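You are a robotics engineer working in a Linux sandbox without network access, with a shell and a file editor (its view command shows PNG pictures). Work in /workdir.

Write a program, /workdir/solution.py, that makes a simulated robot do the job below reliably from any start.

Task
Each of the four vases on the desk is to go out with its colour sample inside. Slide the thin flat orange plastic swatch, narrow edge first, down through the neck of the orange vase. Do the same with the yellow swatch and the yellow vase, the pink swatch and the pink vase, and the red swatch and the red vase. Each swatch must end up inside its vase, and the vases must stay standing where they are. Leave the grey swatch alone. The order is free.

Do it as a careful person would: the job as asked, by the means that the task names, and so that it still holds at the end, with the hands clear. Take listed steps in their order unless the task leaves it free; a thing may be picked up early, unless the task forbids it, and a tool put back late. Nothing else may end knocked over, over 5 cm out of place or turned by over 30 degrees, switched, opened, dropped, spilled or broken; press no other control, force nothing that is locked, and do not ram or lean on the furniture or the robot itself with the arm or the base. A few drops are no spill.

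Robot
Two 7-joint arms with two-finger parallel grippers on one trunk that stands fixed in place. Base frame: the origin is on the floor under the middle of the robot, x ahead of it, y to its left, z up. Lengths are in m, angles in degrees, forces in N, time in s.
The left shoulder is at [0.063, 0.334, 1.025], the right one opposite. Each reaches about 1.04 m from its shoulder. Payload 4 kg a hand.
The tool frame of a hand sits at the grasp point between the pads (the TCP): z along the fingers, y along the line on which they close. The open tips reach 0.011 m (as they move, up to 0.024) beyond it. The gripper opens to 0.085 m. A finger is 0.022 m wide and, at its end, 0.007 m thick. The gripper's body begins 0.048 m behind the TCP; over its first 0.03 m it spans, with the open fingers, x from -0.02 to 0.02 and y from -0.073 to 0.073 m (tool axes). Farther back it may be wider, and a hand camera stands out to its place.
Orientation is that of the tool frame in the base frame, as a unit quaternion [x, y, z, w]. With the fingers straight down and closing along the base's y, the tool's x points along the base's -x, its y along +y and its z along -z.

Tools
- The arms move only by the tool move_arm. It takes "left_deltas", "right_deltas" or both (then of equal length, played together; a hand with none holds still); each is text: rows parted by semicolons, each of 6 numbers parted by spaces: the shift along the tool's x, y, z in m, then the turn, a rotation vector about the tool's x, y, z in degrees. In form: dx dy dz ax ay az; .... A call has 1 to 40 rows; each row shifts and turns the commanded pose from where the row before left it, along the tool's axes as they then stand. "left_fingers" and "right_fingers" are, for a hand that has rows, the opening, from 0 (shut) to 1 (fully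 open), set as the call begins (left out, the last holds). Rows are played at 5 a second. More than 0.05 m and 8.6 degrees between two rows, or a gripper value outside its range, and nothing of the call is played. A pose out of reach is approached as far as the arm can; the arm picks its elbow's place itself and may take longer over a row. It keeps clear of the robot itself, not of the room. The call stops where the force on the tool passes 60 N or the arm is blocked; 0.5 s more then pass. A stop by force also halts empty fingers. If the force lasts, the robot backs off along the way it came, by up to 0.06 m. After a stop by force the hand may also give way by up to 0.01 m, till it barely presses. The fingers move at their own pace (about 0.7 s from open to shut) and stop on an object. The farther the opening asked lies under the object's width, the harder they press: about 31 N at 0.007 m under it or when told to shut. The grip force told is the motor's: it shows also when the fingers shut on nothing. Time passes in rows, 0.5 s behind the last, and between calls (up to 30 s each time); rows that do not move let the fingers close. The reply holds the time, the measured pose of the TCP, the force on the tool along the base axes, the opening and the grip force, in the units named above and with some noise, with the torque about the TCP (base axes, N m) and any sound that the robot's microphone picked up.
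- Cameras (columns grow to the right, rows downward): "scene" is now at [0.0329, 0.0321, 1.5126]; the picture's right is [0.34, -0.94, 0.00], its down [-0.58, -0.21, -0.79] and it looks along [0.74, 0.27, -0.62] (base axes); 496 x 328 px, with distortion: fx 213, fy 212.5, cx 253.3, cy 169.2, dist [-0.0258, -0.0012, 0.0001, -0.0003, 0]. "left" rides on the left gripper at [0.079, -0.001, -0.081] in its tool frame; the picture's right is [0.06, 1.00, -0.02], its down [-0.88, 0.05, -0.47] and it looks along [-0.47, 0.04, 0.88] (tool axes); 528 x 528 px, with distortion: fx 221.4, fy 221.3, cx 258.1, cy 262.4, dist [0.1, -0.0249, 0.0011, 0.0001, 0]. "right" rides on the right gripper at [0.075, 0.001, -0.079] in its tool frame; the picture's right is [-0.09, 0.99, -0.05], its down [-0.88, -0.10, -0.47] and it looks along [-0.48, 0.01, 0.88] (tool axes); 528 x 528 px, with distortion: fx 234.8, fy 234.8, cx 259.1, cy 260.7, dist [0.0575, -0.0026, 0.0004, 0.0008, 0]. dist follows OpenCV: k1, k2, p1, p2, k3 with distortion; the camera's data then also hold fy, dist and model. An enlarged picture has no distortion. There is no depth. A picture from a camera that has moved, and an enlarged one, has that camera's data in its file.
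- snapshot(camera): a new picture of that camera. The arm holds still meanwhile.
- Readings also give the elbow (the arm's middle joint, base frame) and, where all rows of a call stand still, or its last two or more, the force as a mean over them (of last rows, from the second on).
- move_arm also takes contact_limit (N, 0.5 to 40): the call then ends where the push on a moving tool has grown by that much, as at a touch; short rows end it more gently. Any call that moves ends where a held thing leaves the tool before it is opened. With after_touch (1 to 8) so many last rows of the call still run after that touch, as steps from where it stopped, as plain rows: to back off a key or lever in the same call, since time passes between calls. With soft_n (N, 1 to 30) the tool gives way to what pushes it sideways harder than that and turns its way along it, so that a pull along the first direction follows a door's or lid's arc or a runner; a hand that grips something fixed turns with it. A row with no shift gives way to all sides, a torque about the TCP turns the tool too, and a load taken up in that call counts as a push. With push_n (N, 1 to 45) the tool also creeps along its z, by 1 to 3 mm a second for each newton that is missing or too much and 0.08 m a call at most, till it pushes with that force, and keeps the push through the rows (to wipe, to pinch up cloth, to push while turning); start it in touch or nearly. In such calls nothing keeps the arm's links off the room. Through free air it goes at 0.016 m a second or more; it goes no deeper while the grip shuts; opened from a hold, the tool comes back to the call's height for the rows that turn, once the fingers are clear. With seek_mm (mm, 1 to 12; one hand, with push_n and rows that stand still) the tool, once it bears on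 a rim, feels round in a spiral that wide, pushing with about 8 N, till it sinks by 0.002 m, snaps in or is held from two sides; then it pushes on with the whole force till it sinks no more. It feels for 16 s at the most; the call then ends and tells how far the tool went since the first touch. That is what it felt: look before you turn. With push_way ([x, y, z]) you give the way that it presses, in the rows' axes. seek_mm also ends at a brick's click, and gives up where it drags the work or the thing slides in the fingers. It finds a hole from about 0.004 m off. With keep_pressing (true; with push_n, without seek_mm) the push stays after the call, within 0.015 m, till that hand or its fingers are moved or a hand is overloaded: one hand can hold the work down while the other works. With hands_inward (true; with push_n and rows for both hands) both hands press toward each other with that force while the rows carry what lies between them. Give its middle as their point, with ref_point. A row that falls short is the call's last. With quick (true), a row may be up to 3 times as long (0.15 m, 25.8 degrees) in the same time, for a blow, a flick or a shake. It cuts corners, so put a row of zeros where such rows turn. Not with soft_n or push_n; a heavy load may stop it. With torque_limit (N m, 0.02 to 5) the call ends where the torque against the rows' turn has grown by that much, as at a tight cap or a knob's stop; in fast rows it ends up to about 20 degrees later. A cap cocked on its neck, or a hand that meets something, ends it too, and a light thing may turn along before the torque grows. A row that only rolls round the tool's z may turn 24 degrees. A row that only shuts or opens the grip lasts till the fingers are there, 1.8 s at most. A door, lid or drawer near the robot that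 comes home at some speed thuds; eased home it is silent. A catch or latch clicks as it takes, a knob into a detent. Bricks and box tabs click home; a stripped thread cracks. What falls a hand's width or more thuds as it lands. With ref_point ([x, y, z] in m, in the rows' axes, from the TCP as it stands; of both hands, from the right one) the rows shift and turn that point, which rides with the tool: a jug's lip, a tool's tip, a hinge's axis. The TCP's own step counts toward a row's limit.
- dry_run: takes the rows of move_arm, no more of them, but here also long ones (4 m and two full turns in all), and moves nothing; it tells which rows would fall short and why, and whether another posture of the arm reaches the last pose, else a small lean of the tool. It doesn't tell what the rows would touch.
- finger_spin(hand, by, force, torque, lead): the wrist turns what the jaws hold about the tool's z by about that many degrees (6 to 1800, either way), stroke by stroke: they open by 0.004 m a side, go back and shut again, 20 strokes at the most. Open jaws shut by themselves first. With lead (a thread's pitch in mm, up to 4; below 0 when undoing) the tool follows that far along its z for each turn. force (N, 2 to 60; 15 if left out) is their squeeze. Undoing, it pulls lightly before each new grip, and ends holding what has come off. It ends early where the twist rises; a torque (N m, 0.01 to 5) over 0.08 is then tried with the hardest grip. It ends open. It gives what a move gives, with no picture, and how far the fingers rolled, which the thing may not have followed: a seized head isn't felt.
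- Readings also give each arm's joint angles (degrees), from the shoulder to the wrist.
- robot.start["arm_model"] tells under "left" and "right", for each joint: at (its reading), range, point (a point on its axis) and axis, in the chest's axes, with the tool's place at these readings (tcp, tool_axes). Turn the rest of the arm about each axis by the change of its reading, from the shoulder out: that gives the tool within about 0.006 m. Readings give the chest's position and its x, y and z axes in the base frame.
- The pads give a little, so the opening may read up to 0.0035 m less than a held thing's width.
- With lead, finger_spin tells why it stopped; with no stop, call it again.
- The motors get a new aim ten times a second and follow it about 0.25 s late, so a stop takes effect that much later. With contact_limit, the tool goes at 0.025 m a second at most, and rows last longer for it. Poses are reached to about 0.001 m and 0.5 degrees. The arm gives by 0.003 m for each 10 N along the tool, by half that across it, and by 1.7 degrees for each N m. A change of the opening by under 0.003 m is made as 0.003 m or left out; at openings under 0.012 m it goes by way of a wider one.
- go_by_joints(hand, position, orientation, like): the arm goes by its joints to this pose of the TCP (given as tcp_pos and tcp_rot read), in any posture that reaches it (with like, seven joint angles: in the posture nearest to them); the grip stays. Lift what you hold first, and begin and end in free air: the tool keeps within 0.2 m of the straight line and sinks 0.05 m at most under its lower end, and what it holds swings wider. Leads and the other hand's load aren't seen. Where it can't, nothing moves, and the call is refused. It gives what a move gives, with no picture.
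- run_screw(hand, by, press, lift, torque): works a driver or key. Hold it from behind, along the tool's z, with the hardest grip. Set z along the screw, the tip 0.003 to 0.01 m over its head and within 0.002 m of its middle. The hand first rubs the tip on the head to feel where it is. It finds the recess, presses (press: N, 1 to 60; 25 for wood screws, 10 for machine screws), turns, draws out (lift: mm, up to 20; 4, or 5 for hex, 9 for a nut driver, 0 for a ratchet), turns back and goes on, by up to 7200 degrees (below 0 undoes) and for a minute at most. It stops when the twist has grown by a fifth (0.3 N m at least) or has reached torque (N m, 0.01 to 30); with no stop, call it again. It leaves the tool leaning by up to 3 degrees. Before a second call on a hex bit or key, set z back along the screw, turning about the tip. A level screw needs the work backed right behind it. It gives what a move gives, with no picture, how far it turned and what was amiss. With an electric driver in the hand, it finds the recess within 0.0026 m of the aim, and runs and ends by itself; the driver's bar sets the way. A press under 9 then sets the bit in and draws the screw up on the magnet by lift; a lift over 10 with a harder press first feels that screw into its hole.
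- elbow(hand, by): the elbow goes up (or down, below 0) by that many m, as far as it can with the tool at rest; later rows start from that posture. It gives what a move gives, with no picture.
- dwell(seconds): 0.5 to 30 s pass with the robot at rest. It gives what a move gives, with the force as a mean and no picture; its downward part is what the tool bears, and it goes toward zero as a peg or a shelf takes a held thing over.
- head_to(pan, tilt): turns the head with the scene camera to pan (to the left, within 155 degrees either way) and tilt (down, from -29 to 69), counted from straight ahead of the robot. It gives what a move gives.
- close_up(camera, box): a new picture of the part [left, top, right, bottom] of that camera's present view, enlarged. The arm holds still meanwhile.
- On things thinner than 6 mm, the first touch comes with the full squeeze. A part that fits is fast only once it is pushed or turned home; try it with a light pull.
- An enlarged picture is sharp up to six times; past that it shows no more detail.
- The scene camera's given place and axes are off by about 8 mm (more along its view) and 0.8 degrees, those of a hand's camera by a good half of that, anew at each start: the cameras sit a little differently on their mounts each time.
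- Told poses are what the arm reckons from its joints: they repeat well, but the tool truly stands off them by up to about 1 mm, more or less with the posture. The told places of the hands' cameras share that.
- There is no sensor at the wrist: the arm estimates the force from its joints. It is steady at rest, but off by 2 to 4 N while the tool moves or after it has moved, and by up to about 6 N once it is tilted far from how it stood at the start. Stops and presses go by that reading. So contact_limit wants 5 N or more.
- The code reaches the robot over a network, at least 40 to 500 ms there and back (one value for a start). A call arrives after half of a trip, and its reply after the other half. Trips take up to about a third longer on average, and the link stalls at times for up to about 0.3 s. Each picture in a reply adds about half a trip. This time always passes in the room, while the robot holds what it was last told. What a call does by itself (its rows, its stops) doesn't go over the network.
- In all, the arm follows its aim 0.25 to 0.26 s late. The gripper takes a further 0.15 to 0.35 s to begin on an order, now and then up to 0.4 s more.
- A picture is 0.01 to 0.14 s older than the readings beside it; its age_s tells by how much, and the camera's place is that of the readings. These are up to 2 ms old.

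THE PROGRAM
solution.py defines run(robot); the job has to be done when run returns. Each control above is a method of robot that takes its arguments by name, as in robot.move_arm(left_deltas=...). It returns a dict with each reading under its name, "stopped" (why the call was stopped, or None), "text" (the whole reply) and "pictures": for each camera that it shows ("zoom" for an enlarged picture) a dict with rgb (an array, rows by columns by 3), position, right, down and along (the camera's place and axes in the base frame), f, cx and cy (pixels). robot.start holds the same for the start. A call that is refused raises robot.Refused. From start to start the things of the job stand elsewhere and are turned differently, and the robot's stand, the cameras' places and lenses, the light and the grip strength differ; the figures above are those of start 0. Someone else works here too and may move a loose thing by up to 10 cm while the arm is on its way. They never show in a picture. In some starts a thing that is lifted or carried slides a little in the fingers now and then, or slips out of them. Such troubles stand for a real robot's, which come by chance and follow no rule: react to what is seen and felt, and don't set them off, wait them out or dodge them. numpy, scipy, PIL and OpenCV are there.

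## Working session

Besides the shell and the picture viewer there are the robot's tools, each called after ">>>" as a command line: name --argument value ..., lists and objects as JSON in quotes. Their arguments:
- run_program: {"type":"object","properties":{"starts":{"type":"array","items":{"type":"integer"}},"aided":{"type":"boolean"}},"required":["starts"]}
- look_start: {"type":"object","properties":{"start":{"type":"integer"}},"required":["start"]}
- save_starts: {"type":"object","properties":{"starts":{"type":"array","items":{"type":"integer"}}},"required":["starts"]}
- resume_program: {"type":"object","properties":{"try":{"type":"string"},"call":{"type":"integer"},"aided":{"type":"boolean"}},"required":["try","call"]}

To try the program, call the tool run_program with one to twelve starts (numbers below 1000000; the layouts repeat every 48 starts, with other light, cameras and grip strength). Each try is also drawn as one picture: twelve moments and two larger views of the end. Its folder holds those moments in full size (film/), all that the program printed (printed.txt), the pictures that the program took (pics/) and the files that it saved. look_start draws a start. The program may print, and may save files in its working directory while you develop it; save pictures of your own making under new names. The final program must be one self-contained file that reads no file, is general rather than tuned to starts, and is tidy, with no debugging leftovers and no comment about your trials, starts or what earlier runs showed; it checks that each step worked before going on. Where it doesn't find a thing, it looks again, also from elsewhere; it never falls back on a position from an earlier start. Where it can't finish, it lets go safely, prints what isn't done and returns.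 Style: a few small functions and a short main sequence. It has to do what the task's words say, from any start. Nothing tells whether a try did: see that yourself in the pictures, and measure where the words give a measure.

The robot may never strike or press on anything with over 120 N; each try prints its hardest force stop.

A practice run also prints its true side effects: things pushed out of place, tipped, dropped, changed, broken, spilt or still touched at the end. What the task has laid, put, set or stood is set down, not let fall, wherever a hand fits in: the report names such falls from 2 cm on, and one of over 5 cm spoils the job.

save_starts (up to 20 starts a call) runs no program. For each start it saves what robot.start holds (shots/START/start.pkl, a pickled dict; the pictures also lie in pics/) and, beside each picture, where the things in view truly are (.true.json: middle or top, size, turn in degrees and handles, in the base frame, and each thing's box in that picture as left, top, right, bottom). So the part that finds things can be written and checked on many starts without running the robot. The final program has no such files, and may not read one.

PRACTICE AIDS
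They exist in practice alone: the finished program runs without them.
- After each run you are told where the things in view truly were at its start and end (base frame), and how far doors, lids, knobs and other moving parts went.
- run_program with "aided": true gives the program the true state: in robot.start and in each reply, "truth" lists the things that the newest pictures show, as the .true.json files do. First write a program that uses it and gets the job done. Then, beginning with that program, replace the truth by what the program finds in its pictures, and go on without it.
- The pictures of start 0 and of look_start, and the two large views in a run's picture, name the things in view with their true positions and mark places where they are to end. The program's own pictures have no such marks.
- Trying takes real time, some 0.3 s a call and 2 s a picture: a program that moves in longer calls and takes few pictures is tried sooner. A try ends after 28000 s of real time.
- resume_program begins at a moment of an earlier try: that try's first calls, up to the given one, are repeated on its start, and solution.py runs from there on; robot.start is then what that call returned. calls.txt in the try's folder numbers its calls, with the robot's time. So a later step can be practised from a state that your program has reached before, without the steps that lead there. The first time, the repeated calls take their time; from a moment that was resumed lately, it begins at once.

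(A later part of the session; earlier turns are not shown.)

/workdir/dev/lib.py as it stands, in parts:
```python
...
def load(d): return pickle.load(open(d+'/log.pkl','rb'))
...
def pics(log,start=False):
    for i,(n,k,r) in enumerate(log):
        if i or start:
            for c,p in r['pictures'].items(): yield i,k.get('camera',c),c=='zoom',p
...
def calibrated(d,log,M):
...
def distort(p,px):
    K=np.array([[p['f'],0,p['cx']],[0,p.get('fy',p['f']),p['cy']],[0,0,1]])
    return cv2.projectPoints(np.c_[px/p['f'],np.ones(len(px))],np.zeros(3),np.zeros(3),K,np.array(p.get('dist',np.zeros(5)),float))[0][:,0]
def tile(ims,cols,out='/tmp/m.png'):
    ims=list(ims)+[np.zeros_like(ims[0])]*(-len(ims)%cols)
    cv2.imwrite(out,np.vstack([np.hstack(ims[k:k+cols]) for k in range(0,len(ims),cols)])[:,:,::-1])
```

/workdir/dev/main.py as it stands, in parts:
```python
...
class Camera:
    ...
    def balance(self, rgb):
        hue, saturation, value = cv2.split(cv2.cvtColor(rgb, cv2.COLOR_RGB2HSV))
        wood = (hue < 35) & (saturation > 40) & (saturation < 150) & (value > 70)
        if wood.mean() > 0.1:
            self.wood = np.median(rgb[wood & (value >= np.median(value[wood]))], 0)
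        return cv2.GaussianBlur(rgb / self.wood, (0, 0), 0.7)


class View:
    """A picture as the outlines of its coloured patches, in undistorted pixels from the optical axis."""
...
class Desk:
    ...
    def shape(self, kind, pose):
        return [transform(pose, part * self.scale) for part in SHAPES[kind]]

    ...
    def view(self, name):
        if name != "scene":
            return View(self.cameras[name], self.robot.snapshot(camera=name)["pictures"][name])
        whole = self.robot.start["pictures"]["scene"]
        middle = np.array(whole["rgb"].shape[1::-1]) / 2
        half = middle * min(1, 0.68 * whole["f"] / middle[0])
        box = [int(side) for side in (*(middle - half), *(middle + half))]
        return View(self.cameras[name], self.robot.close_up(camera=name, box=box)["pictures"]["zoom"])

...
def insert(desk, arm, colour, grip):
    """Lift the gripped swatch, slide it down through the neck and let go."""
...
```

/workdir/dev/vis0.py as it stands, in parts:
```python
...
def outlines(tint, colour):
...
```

```bash
cd /workdir && cat > dev/show.py <<'E'
"""show.py run start:index ... : pictures of a log with the traced outlines"""
import sys; sys.path.insert(0,'dev')
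from lib import *
import main as M
ims=[]; cur=None
for a in sys.argv[2:]:
    s,i=a.split(':'); i=int(i); d=f'runs/{sys.argv[1]}_start{s}'
    if d!=cur: log=load(d); desk=calibrated(d,log,M); cur=d
    while not log[i][2]['pictures']: i+=1
    h=log[i][1].get('camera','scene'); p=list(log[i][2]['pictures'].values())[0]
    for j,cam,z,q in pics(log):
        if cam==h and i-20<j<i: desk.cameras[h].balance(q['rgb'])
    v=M.View(desk.cameras[h],p); im=p['rgb'].copy()
    for col,rgb in zip(M.COLOURS,((0,255,0),(0,255,255),(255,255,255),(0,0,255))):
        for o in v.outlines[col]:
            for q in distort(p,o): cv2.circle(im,tuple(np.round(q).astype(int)),0,rgb)
    f=375/im.shape[1]; im=cv2.resize(im,None,fx=f,fy=f,interpolation=cv2.INTER_AREA); t=np.zeros((330,375,3),np.uint8); t[:min(330,len(im))]=im[:330]
    cv2.putText(t,f'{s}:{i}',(3,14),0,.5,(0,0,0),3); cv2.putText(t,f'{s}:{i}',(3,14),0,.5,(255,255,255),1); ims.append(t)
tile(ims,4)
E
grep -h "#\(16[0-9]\|17[0-6]\) " runs/009_start13/printed.txt | cut -c1-130; python3 dev/show.py 009 13:69 13:70 13:167 13:166 22:80 22:79 8:99 8:98
```

```text
  #161 t=306.1 move_arm r [0.587, -0.1525, 0.9593] [-22  31 -26 110 -65  32 -64] w 0.0279 F [-0.8, 2.3, -1.1]   
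  #164 t=308.8 move_arm r [0.5861, -0.1548, 0.9268] [-26  37 -30 112 -73  30 -50] w 0.0279 F [1.0, 2.8, -0.2]   
  #165 t=312.4 move_arm r [0.5862, -0.1551, 0.8775] [-27  45 -32 113 -82  25 -36] w 0.0279 F [0.3, 4.1, 0.1]   
  #168 t=314.9 move_arm r [0.5863, -0.155, 0.8778] [-27  45 -32 113 -82  25 -36] w 0.0405 F [0.3, 4.2, 0.1]   
  #169 t=316.6 move_arm r [0.5858, -0.1553, 0.9588] [-25  33 -28 110 -68  34 -58] w 0.0405 F [-1.4, 3.4, 0.3]   
  #171 t=322.1 go_by_joints r [0.4997, -0.3501, 1.1804] [ 49 -19  50 108  -2  42  23] w 0.0405 F [1.8, 4.5, 0.5] ('like', [50, -18
  #172 t=327.1 go_by_joints l [0.8346, 0.2307, 0.9299] [ 12  56   1  43  10  59 -27] w 0.0852 F [-0.9, -2.6, 1.2] ('like', [11, 56
  #173 t=328.2 move_arm l [0.8346, 0.2309, 0.9304] [ 12  56   1  43  10  59 -27] w 0.0852 F [-0.9, -2.4, 1.2]   
  #176 t=331.0 move_arm l [0.8345, 0.2309, 0.9303] [ 12  56   1  43  10  59 -27] w 0.0444 F [-1.0, -2.4, 1.3]   
```

View /tmp/m.png

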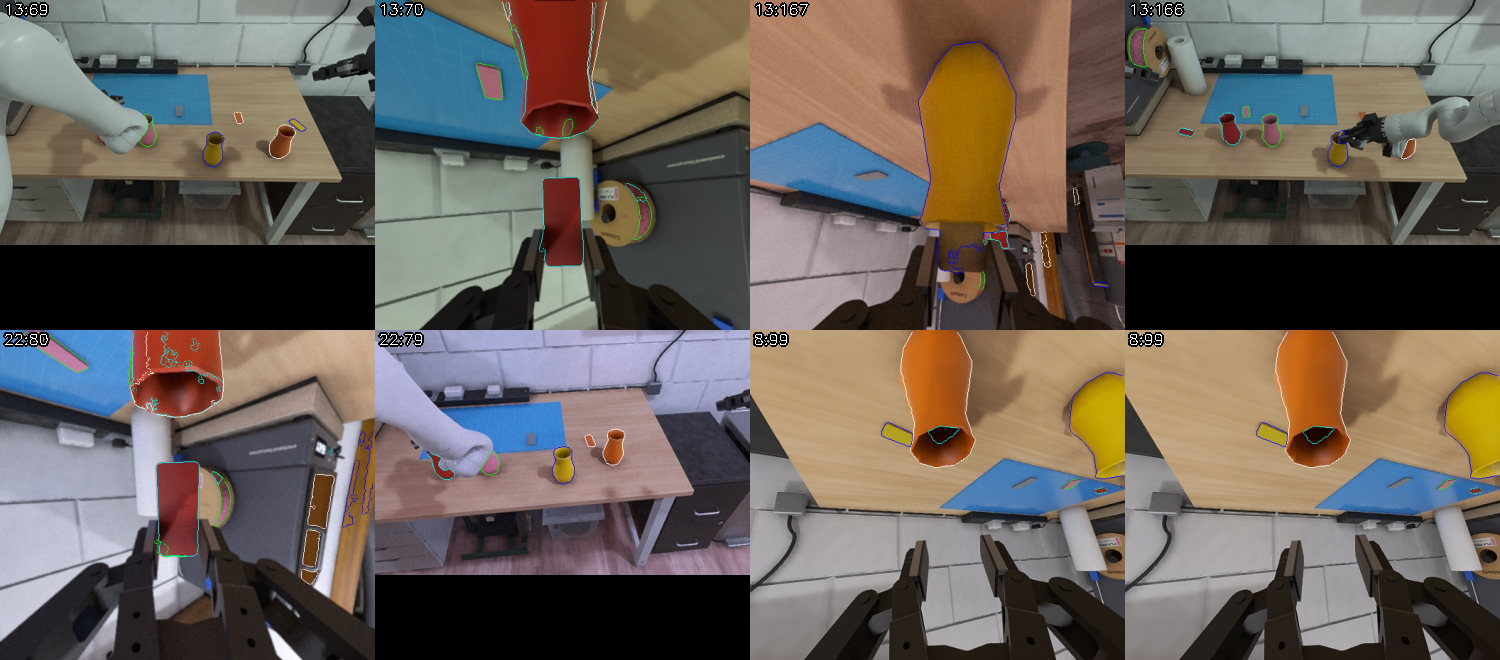

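```bash
cd /workdir && wc -l dev/main.py && sed -n 1,450p dev/main.py
```

```text
897 dev/main.py
"""Slide each colour swatch, narrow edge first, into the vase of its colour.

Vases and swatches are found by fitting their shapes to coloured outlines. A swatch is pinched by its
long edges at one end with the hand leaning, turned to hang upright, lowered through the neck and let
go. One that can't be pinched like that where it lies is first shifted to a place where it can.
Poses are 4x4 matrices in the base frame; lengths are in m and angles in degrees.
"""
import itertools
from collections import namedtuple

import cv2
import numpy as np
from scipy.ndimage import gaussian_filter1d, map_coordinates
from scipy.optimize import least_squares
from scipy.spatial.transform import Rotation

COLOURS = ("pink", "red", "orange", "yellow")
# Where the colours lie in the plane of (red - green, green - blue) / brightness, with the desk's wood as white.
TINTS = {"pink": ((0.06, -0.2), (0.2, -0.12), (0.4, -0.14), (0.5, -0.45), (0.08, -0.5)),
         "red": ((0.3, -0.07), (0.65, 0.2), (1, 0.2), (1, -0.3), (0.5, -0.27), (0.3, -0.19)),
         "orange": ((0.19, -0.08), (0.31, -0.08), (0.75, 0.19), (0.35, 0.7), (0.22, 0.25)),
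         "yellow": ((-0.12, 0.12), (0, 0.14), (0.12, 0.28), (0.33, 0.7), (0.1, 1), (-0.15, 1)),
         "grey": ((-0.04, -0.13), (-0.16, -0.08), (-0.22, -0.3), (-0.04, -0.32)),
         "blue": ((-0.35, -0.15), (-0.12, -0.38), (-0.25, -0.8), (-0.75, -0.3))}
LEAST_BRIGHTNESS = {"grey": 0.4, "blue": 0.8}

# Shapes at unit scale; the scale itself is measured.
VASE_HEIGHT = 0.13
VASE_RINGS = ((0, 0.028), (0.032, 0.0385), (0.101, 0.0252), (VASE_HEIGHT, 0.0306))  # height, radius
LENGTH, WIDTH, THICKNESS, ROUNDING = 0.07, 0.03, 0.004, 0.005

FULL_OPENING = 0.085
PAD_WIDTH = 0.022
HAND_CAMERA = np.array([0.079, 0, -0.08])
# Balls that cover a finger: x, y at shut jaws, share of the jaw's travel, z from the tip, radius.
FINGER_BALLS = np.array([(-0.0075, 0.0035, 1, -0.0035, 0.005), (0.0075, 0.0035, 1, -0.0035, 0.005),
                         (0, 0.005, 1, -0.018, 0.012), (0, 0.007, 1, -0.03, 0.013), (0, 0.014, 1, -0.05, 0.022),
                         (0, 0.032, 0.5, -0.072, 0.022), (0, 0.046, 0.15, -0.092, 0.022)])
# Balls that cover the rest of the hand, with its camera and the wrist: x, y, z, radius.
BODY_BALLS = np.array([(0, 0, -0.07, 0.033), *((0, 0, z, 0.041) for z in np.linspace(-0.1, -0.25, 7)),
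                       (0, 0, -0.28, 0.052), (0, 0, -0.31, 0.06), (-0.03, 0, -0.093, 0.022), (-0.03, 0, -0.11, 0.022),
                       (0.08, 0, -0.096, 0.028), *((0.058, y, -0.148, 0.025) for y in (-0.03, 0, 0.03))])
FOREARM_RADIUS = 0.055
UP = np.array([0.0, 0.0, 1.0])
END = -0.33  # where a swatch is pinched for its vase: a share of its length, from its middle
HOVER = 0.04  # of the swatch's lower end above the rim, while it is lined up
ROUNDS = 7

Grip = namedtuple("Grip", "pose opening width cost")
Sighting = namedtuple("Sighting", "view thing place outline share")


class Setback(Exception):
    """A step did not work out."""


# ---------------------------------------------------------------- geometry

def unit(vectors):
    return vectors / np.linalg.norm(vectors, axis=-1, keepdims=True)


def wrap(angles, period=360):
    return (angles + period / 2) % period - period / 2


def apart(place, other):
    return np.linalg.norm(place[..., :2] - other[..., :2], axis=-1)


def vector(*parts):
    return np.stack(np.broadcast_arrays(*parts), -1).astype(float)


def grid(*values):
    return [axis.ravel() for axis in np.meshgrid(*values, indexing="ij")]


def shift(offsets):
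    poses = np.tile(np.eye(4), (*np.shape(offsets)[:-1], 1, 1))
    poses[..., :3, 3] = offsets
    return poses


def turn(axes, *angles):
    angles = vector(*angles)
    poses = shift(np.zeros((*angles.shape[:-1], 3)))
    poses.reshape(-1, 4, 4)[:, :3, :3] = Rotation.from_euler(axes, angles.reshape(-1, len(axes)), True).as_matrix()
    return poses


def position(poses):
    return poses[..., :3, 3]


def transform(poses, points):
    return points @ np.swapaxes(poses[..., :3, :3], -1, -2) + position(poses)[..., None, :]


def difference(pose, other):
    """The shift (base axes) and the rotation vector (own axes) that lead from one pose to the other."""
    return position(other) - position(pose), Rotation.from_matrix(pose[:3, :3].T @ other[:3, :3]).as_rotvec(True)


def alike(pose, other, distance, angle):
    offset, rotation = difference(pose, other)
    return np.linalg.norm(offset) < distance and np.linalg.norm(rotation) < angle


def leaning(heading, tilt, roll=0):
    """The tool pointing down and `tilt` toward `heading`, its camera on that side unless it is rolled."""
    return turn("ZYZ", heading, 180 - tilt, 180 + roll)


def tip_reach(opening):
    """How far the fingertips reach beyond the TCP: they swing on an arc as the jaws close."""
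    return np.sqrt(0.0572 ** 2 - (opening / 2 - 0.0052) ** 2) - 0.0328


def finger_balls(opening):
    """Centres (tool frame) and radii of the balls of both fingers."""
    x, y, travel, z, radii = np.repeat(FINGER_BALLS, 2, 0).T
    opening = np.asarray(opening)[..., None]
    return vector(x, (y + travel * opening / 2) * np.resize([1, -1], len(x)), z + tip_reach(opening)), radii


def hull(corners):
    return corners[cv2.convexHull(corners.astype(np.float32), returnPoints=False)[:, 0]]


def outside(corners, points):
    """How far points in a plane lie outside the convex hull of the corners (below 0: inside)."""
    corners = hull(corners)
    normals = unit((np.roll(corners, -1, 0) - corners)[:, ::-1] * [1, -1])
    return (points @ normals.T - (corners * normals).sum(1)).max(-1)


def convex_parts(kind):
    """Corners of the convex parts of a nine-sided vase or of a swatch, about the middle of its foot."""
    if kind == "vase":
        angles = np.radians(np.arange(0, 360, 40))
        rings = [vector(radius * np.cos(angles), radius * np.sin(angles), z) for z, radius in VASE_RINGS]
        return [np.vstack(rings[:-1]), np.vstack(rings[-2:])]
    end, side, z, angles = grid((-1, 1), (-1, 1), (0, THICKNESS), np.radians((0, 45, 90)))
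    return [vector(end * (LENGTH / 2 - ROUNDING * (1 - np.cos(angles))),
                   side * (WIDTH / 2 - ROUNDING * (1 - np.sin(angles))), z)]


SHAPES = {kind: convex_parts(kind) for kind in ("vase", "swatch")}


# ---------------------------------------------------------------- seeing

class Camera:
    """What has been learnt about a camera: how it is off on its mount, and how it renders the desk's wood."""

    def __init__(self):
        self.mount_error = np.zeros(6)
        self.wood = np.array([180.0, 150.0, 120.0])

    def balance(self, rgb):
        hue, saturation, value = cv2.split(cv2.cvtColor(rgb, cv2.COLOR_RGB2HSV))
        wood = (hue < 35) & (saturation > 40) & (saturation < 150) & (value > 70)
        if wood.mean() > 0.1:
            self.wood = np.median(rgb[wood & (value >= np.median(value[wood]))], 0)
        return cv2.GaussianBlur(rgb / self.wood, (0, 0), 0.7)


class View:
    """A picture as the outlines of its coloured patches, in undistorted pixels from the optical axis."""

    def __init__(self, camera, picture):
        self.camera, self.f, self.origin = camera, picture["f"], np.array(picture["position"])
        self.axes = np.column_stack([picture["right"], picture["down"], picture["along"]])
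        lens = np.array([[self.f, 0, picture["cx"]], [0, picture.get("fy", self.f), picture["cy"]], [0, 0, 1]])
        distortion = np.array(picture.get("dist", np.zeros(5)), float)
        red, green, blue = cv2.split(camera.balance(picture["rgb"]))
        brightness = np.max([red, green, blue], 0) + 0.05
        chroma = (red - green) + 1j * (green - blue)
        tints = vector(chroma.real, chroma.imag) / brightness[..., None]
        self.outlines = {}
        for colour, corners in TINTS.items():
            mask = (outside(np.array(corners), tints) < 0) & (brightness > LEAST_BRIGHTNESS.get(colour, 0))
            self.outlines[colour] = [cv2.undistortPoints(edge[:, None], lens, distortion)[:, 0] * self.f
                                     for edge in self.trace(mask, chroma) if len(edge) > 24]

    @staticmethod
    def trace(mask, chroma):
        """The edge of each patch, to a fraction of a pixel, but not where the picture's border cuts it."""
        mask = cv2.morphologyEx(mask.astype(np.uint8), cv2.MORPH_OPEN, np.ones((3, 3)))
        steps = np.linspace(-3, 3, 13)[:, None, None]
        for contour in cv2.findContours(mask, cv2.RETR_LIST, cv2.CHAIN_APPROX_NONE)[0]:
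            if cv2.contourArea(contour, oriented=True) < -50:
                edge = contour[:, 0].astype(float)
                outward = unit(gaussian_filter1d(edge, 2, 0, order=1, mode="wrap")[:, ::-1] * [-1, 1] + 1e-9)
                across = map_coordinates(chroma, (edge + steps * outward).T[::-1], order=1, mode="nearest")
                filled = ((across - across[:, -1:]) / (across[:, :1] - across[:, -1:] + 1e-9)).real.clip(0, 1)
                clear = ((edge > 2) & (edge < np.array(mask.shape[::-1]) - 3)).all(1)
                yield (edge + outward * (filled.sum(1, keepdims=True) / 2 - 3))[clear]

    def pose(self):
        pose = shift(self.origin + self.axes @ self.camera.mount_error[:3])
        pose[:3, :3] = self.axes @ cv2.Rodrigues(self.camera.mount_error[3:])[0]
        return pose

    def project(self, points):
        local = transform(np.linalg.inv(self.pose()), points)
        return self.f * local[:, :2] / np.maximum(local[:, 2:], 0.01)

    def rays(self, pixels):
        return unit(vector(*pixels.T, self.f) @ self.pose()[:3, :3].T)

    def on_level(self, pixels, z):
        """Where the rays through the pixels come down to the height z."""
        origin, rays = position(self.pose()), self.rays(pixels)
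        return origin[:2] + rays[:, :2] * (z - origin[2]) / np.minimum(rays[:, 2:], -0.05)

    def misfit(self, parts, pixels):
        """How far the pixels lie outside the picture of a shape."""
        return np.min([outside(self.project(part), pixels) for part in parts], 0)

    def fit(self, shape, guess, spread, outline):
        """Fit shape(values) to an outline: the values, the pixels on its edge, and the share of the edge seen."""
        sparse = outline[::1 + len(outline) // 120]
        values = guess
        for slack in (4, 1):
            values = least_squares(lambda v: np.r_[self.misfit(shape(v), sparse), (v - guess) / spread], values,
                                   x_scale=spread, loss="cauchy", f_scale=slack, ftol=1e-3, max_nfev=25).x
        corners = np.vstack(shape(values))
        tolerance = 1 + 0.001 * self.f / np.linalg.norm(corners.mean(0) - self.origin)
        pixels = outline[abs(self.misfit(shape(values), outline)) < tolerance]
        edge = hull(self.project(corners))
        return values, pixels, len(pixels) / abs(edge - np.roll(edge, 1, 0)).max(1).sum()


def cross_sight(first, second):
    """Where two (view, outline) pairs show one patch of a vase's size: its middle and their disagreement."""
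    origins = np.array([view.origin for view, _ in (first, second)])
    rays = np.array([view.rays(outline.mean(0)) for view, outline in (first, second)])
    ranges = np.linalg.lstsq(rays.T * [1, -1], origins[1] - origins[0], rcond=None)[0]
    points = origins + ranges[:, None] * rays
    sizes = [np.sqrt(cv2.contourArea(hull(outline).astype(np.float32))) * (point - view.origin) @ view.axes[:, 2] / view.f
             for (view, outline), point in zip((first, second), points)]
    plausible = 0.055 < min(sizes) and max(sizes) < 0.14 and in_workspace(points[0]) and 0.5 < points[0, 2] < 1.1
    return points.mean(0), np.linalg.norm(points[0] - points[1]) if plausible else np.inf


def in_workspace(place):
    return 0.3 < place[0] < 1.1 and abs(place[1]) < 0.75


class Desk:
    """What the cameras have shown. A thing is (colour, kind); its place is x, y and its turn."""

    def __init__(self, robot):
        self.robot = robot
        self.cameras = {name: Camera() for name in ("scene", "left", "right")}
        self.z, self.scale = 0.0, 1.0
        self.places = {}
        self.inserted = set()  # colours whose swatch left the fingers in its vase's mouth
        self.mat = self.top = None  # points that span the mat, and the part of the top known to be there
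        self.left_limit = np.inf  # the arms stay short of the tall things at the desk's left end

    def pose(self, places):
        x, y, yaw = np.moveaxis(places, -1, 0)
        return shift(vector(x, y, self.z)) @ turn("Z", yaw)

    def shape(self, kind, pose):
        return [transform(pose, part * self.scale) for part in SHAPES[kind]]

    def rim_z(self):
        return self.z + VASE_HEIGHT * self.scale

    def view(self, name):
        if name != "scene":
            return View(self.cameras[name], self.robot.snapshot(camera=name)["pictures"][name])
        whole = self.robot.start["pictures"]["scene"]
        middle = np.array(whole["rgb"].shape[1::-1]) / 2
        half = middle * min(1, 0.68 * whole["f"] / middle[0])
        box = [int(side) for side in (*(middle - half), *(middle + half))]
        return View(self.cameras[name], self.robot.close_up(camera=name, box=box)["pictures"]["zoom"])

    def trust(self, thing, place):
        """What speaks for a thing being at this place, on the scale of a seen share of its edge."""
        if not in_workspace(place) or any(other != thing and other[1] == thing[1] and apart(place, there) < 0.02
                                          for other, there in self.places.items()):
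            return -np.inf
        if thing in self.places:
            return np.interp(apart(place, self.places[thing]), (0.01, 0.03, 0.12, 0.2), (0.3, 0, 0, -0.3))
        return 0 if self.top is None or outside(self.top, place[:2]) < 0.1 else -0.3

    def locate(self, view, thing):
        """The best sighting of a thing that stands or lies on the desk, or None."""
        colour, kind = thing
        best, best_score = None, 0.8 if colour == "grey" else 0.65
        for outline in view.outlines[colour]:
            if kind == "swatch":
                for vase in (place for (_, other), place in self.places.items() if other == "vase"):
                    outline = outline[view.misfit(self.shape("vase", self.pose(vase)), outline) > 2.5]
            if len(outline) < 24:
                continue
            level = self.z + np.vstack(SHAPES[kind])[:, 2].mean() * self.scale
            middle = view.on_level(outline.mean(0, keepdims=True), level)[0]
            _, sides, yaw = cv2.minAreaRect(view.on_level(outline, level).astype(np.float32))
            least, most = (0.05, np.inf) if kind == "vase" else (0.035, 0.13)
            if not (in_workspace(middle) and least < max(sides) < most):
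                continue
            guesses = [np.r_[middle, yaw + 90 * (sides[0] < sides[1])]]
            if thing in self.places and apart(middle, self.places[thing]) < max(sides):
                guesses.insert(0, self.places[thing])
            for guess in guesses:
                place, pixels, share = view.fit(lambda at: self.shape(kind, self.pose(at)), guess, (0.1, 0.1, 200), outline)
                if share + self.trust(thing, place) > best_score:
                    best, best_score = Sighting(view, thing, place, pixels, share), share + self.trust(thing, place)
                if len(pixels) > 0.8 * len(outline):
                    break
        return best

    def read(self, view):
        """Sight all things in a view, and take over each place that differs by more than the view may err."""
        things = [(colour, "vase") for colour in COLOURS]
        if view.camera is not self.cameras["scene"]:
            things += sorted(((colour, "swatch") for colour in (*COLOURS, "grey")),
                             key=lambda thing: (thing not in self.places, thing[0] in self.inserted))
        sightings = []
        for seen in filter(None, (self.locate(view, thing) for thing in things)):
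            change = wrap(seen.place - self.places.get(seen.thing, 0), 180) * [1, 1, 0.0005 * (seen.thing[1] == "swatch")]
            distance = np.linalg.norm(position(self.pose(seen.place)) - view.origin)
            if np.linalg.norm(change) > 0.012 * distance ** 2 + 0.008 * (1 - seen.share):
                self.places[seen.thing] = seen.place
            sightings.append(seen)
        return sightings

    def look(self, *names):
        """Look with these cameras; gives the things that the last one shows."""
        for name in names:
            sightings = self.read(self.view(name))
        return {seen.thing for seen in sightings}

    def find_vases(self, views):
        """Rough sightings of the vases while the desk's height is unknown, from where lines of sight cross."""
        sightings, heights = [], []
        for colour in COLOURS:
            patches = [(view, outline) for view in views for outline in view.outlines[colour]]
            crossings = [(*cross_sight(*pair), pair) for pair in itertools.combinations(patches, 2)
                         if pair[0][0] is not pair[1][0]]
            middle, error, pair = min(crossings, key=lambda crossing: crossing[1], default=(None, np.inf, None))
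            if error < 0.04:
                self.places[colour, "vase"] = np.r_[middle[:2], 0]
                sightings += [Sighting(view, (colour, "vase"), self.places[colour, "vase"], outline, 1)
                              for view, outline in pair]
                heights.append(middle[2] - VASE_HEIGHT / 2)
                self.z = np.median(heights)
        return sightings

    def adjust(self, sightings):
        """Fit the cameras' mounts, the desk's height, the scale and the places to all sightings together."""
        sightings = [seen for seen in sightings if seen.share > 0.65 and apart(seen.place, self.places[seen.thing]) < 0.025]
        things = sorted({seen.thing for seen in sightings})
        doubt = np.r_[np.repeat([0.007, 0.012], 3), np.tile(np.repeat([0.004, 0.007], 3), 2), 0.1, 0.3,
                      np.ravel([(0.1, 0.1, 200, 0.0001 if kind == "vase" else 0.003) for _, kind in things])]
        guess = np.r_[np.zeros(18), self.z, self.scale, np.ravel([(*self.places[thing], 0) for thing in things])]

        def misfits(steps):
            values = guess + steps * doubt
            for camera, error in zip(self.cameras.values(), values[:18].reshape(3, 6)):
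                camera.mount_error = error
            self.z, self.scale = values[18:20]
            shapes = {}
            for thing, (*place, raised) in zip(things, values[20:].reshape(-1, 4)):
                self.places[thing] = np.array(place)
                shapes[thing] = self.shape(thing[1], shift(raised * UP) @ self.pose(self.places[thing]))
            return np.concatenate([steps, *(seen.view.misfit(shapes[seen.thing], seen.outline[::4]) for seen in sightings)])

        steps = np.zeros(len(guess))
        for loss in ("soft_l1", "cauchy"):
            steps = least_squares(misfits, steps, loss=loss, ftol=1e-4, max_nfev=25).x
        misfits(steps)

    def measure_top(self, views):
        patches = [view.on_level(max(view.outlines["blue"], key=len), self.z) for view in views if view.outlines["blue"]]
        things = np.array([place[:2] for place in self.places.values()])
        self.top, self.left_limit = things, things[:, 1].max() + 0.2
        if patches:
            self.mat = cv2.boxPoints(cv2.minAreaRect(np.vstack(patches).astype(np.float32)))
            self.top = np.vstack([things, self.mat])


# ---------------------------------------------------------------- moving

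class Arm:
    """One arm: its readings, its moves, and a ball-hinge-ball model of it for planning."""

    def __init__(self, robot, hand):
        model = robot.start["arm_model"][hand]
        points = np.array([*model["point"], model["tcp"]])
        self.robot, self.hand, self.side = robot, hand, 1 if hand == "left" else -1
        self.shoulder = np.r_[points[0, :2], points[1, 2]] + robot.start["chest position"]
        self.upper, self.fore, self.tool = np.linalg.norm(np.diff(points[1::2], axis=0), axis=1)
        self.senses = np.array([-self.side, 1, self.side, 1, self.side, 1, self.side])
        self.limits = np.array(model["range"])[:, 1]
        self.reply = robot.start
        self.aim = self.pose()
        self.home = shift([0.5, 0.35 * self.side, 1.18]) @ leaning(-18 * self.side, 45)
        self.taken_at = None  # where the fingers closed on what they hold

    def reading(self, name):
        return np.array(self.reply[f"{self.hand}_{name}"])

    def pose(self):
        pose = shift(self.reading("tcp_pos"))
        pose[:3, :3] = Rotation.from_quat(self.reading("tcp_rot")).as_matrix()
        return pose

    def holds(self):
        return self.reading("finger_force") > 5 and self.reading("grip_width") > 0.002

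    def links(self, poses, swivel=0):
        """Elbow and wrist for poses of the tool, the elbow swivelled sideways from its highest place."""
        wrist = position(poses) - self.tool * poses[..., :3, 2]
        span = np.linalg.norm(wrist - self.shoulder, axis=-1, keepdims=True)
        ahead = (wrist - self.shoulder) / span
        left = unit(np.cross(UP, ahead))
        out = np.cos(np.radians(swivel)) * np.cross(ahead, left) + np.sin(np.radians(swivel)) * left
        cosine = np.clip((self.upper ** 2 + span ** 2 - self.fore ** 2) / (2 * self.upper * span), -1, 0.9999)
        return self.shoulder + self.upper * (cosine * ahead + np.sqrt(1 - cosine ** 2) * out), wrist

    def postures(self, path, swivel):
        """Joint angles along a path, for both ways round of the wrist."""
        elbow, wrist = self.links(path, swivel)
        upper, fore = unit(elbow - self.shoulder), unit(wrist - elbow)
        hinge = unit(np.cross(upper, fore))
        first = Rotation.from_matrix(np.stack([np.cross(hinge, upper), hinge, upper], -1)).as_euler("ZYZ", True)
        first = np.where(abs(first[:, :1]) > 110, first * [1, -1, 1] + [180, 0, 180], first)
        last = Rotation.from_matrix(np.stack([np.cross(hinge, fore), hinge, fore], -2) @ path[:, :3, :3]).as_euler("ZYZ", True)
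        bend = np.degrees(np.arccos((upper * fore).sum(1)))
        return [np.unwrap(wrap(np.column_stack([first, bend, angles]) * self.senses), period=360, axis=0)
                for angles in (last + [0, 0, 180], last * [1, -1, 1] + [180, 0, 0])]

    def sweep(self, joints):
        """Poses of the tool and places of the elbow on the way from the present joint angles to these."""
        angles = (np.linspace(self.reading("joint angles"), joints, 24) * self.senses).T
        elbow = shift(self.shoulder) @ turn("ZYZ", *angles[:3]) @ shift(self.upper * UP)
        wrist = elbow @ turn("Y", angles[3]) @ shift(self.fore * UP)
        return wrist @ turn("ZYZ", angles[4], angles[5], angles[6] + 180) @ shift(self.tool * UP), position(elbow)

    def raised(self, poses, z):
        """The poses lifted to the height z, and drawn in toward the shoulder as far as the reach demands."""
        poses = shift(vector(0, 0, np.maximum(z - position(poses)[..., 2], 0))) @ poses
        x, y, up = np.moveaxis(self.links(poses)[1] - self.shoulder, -1, 0)
```

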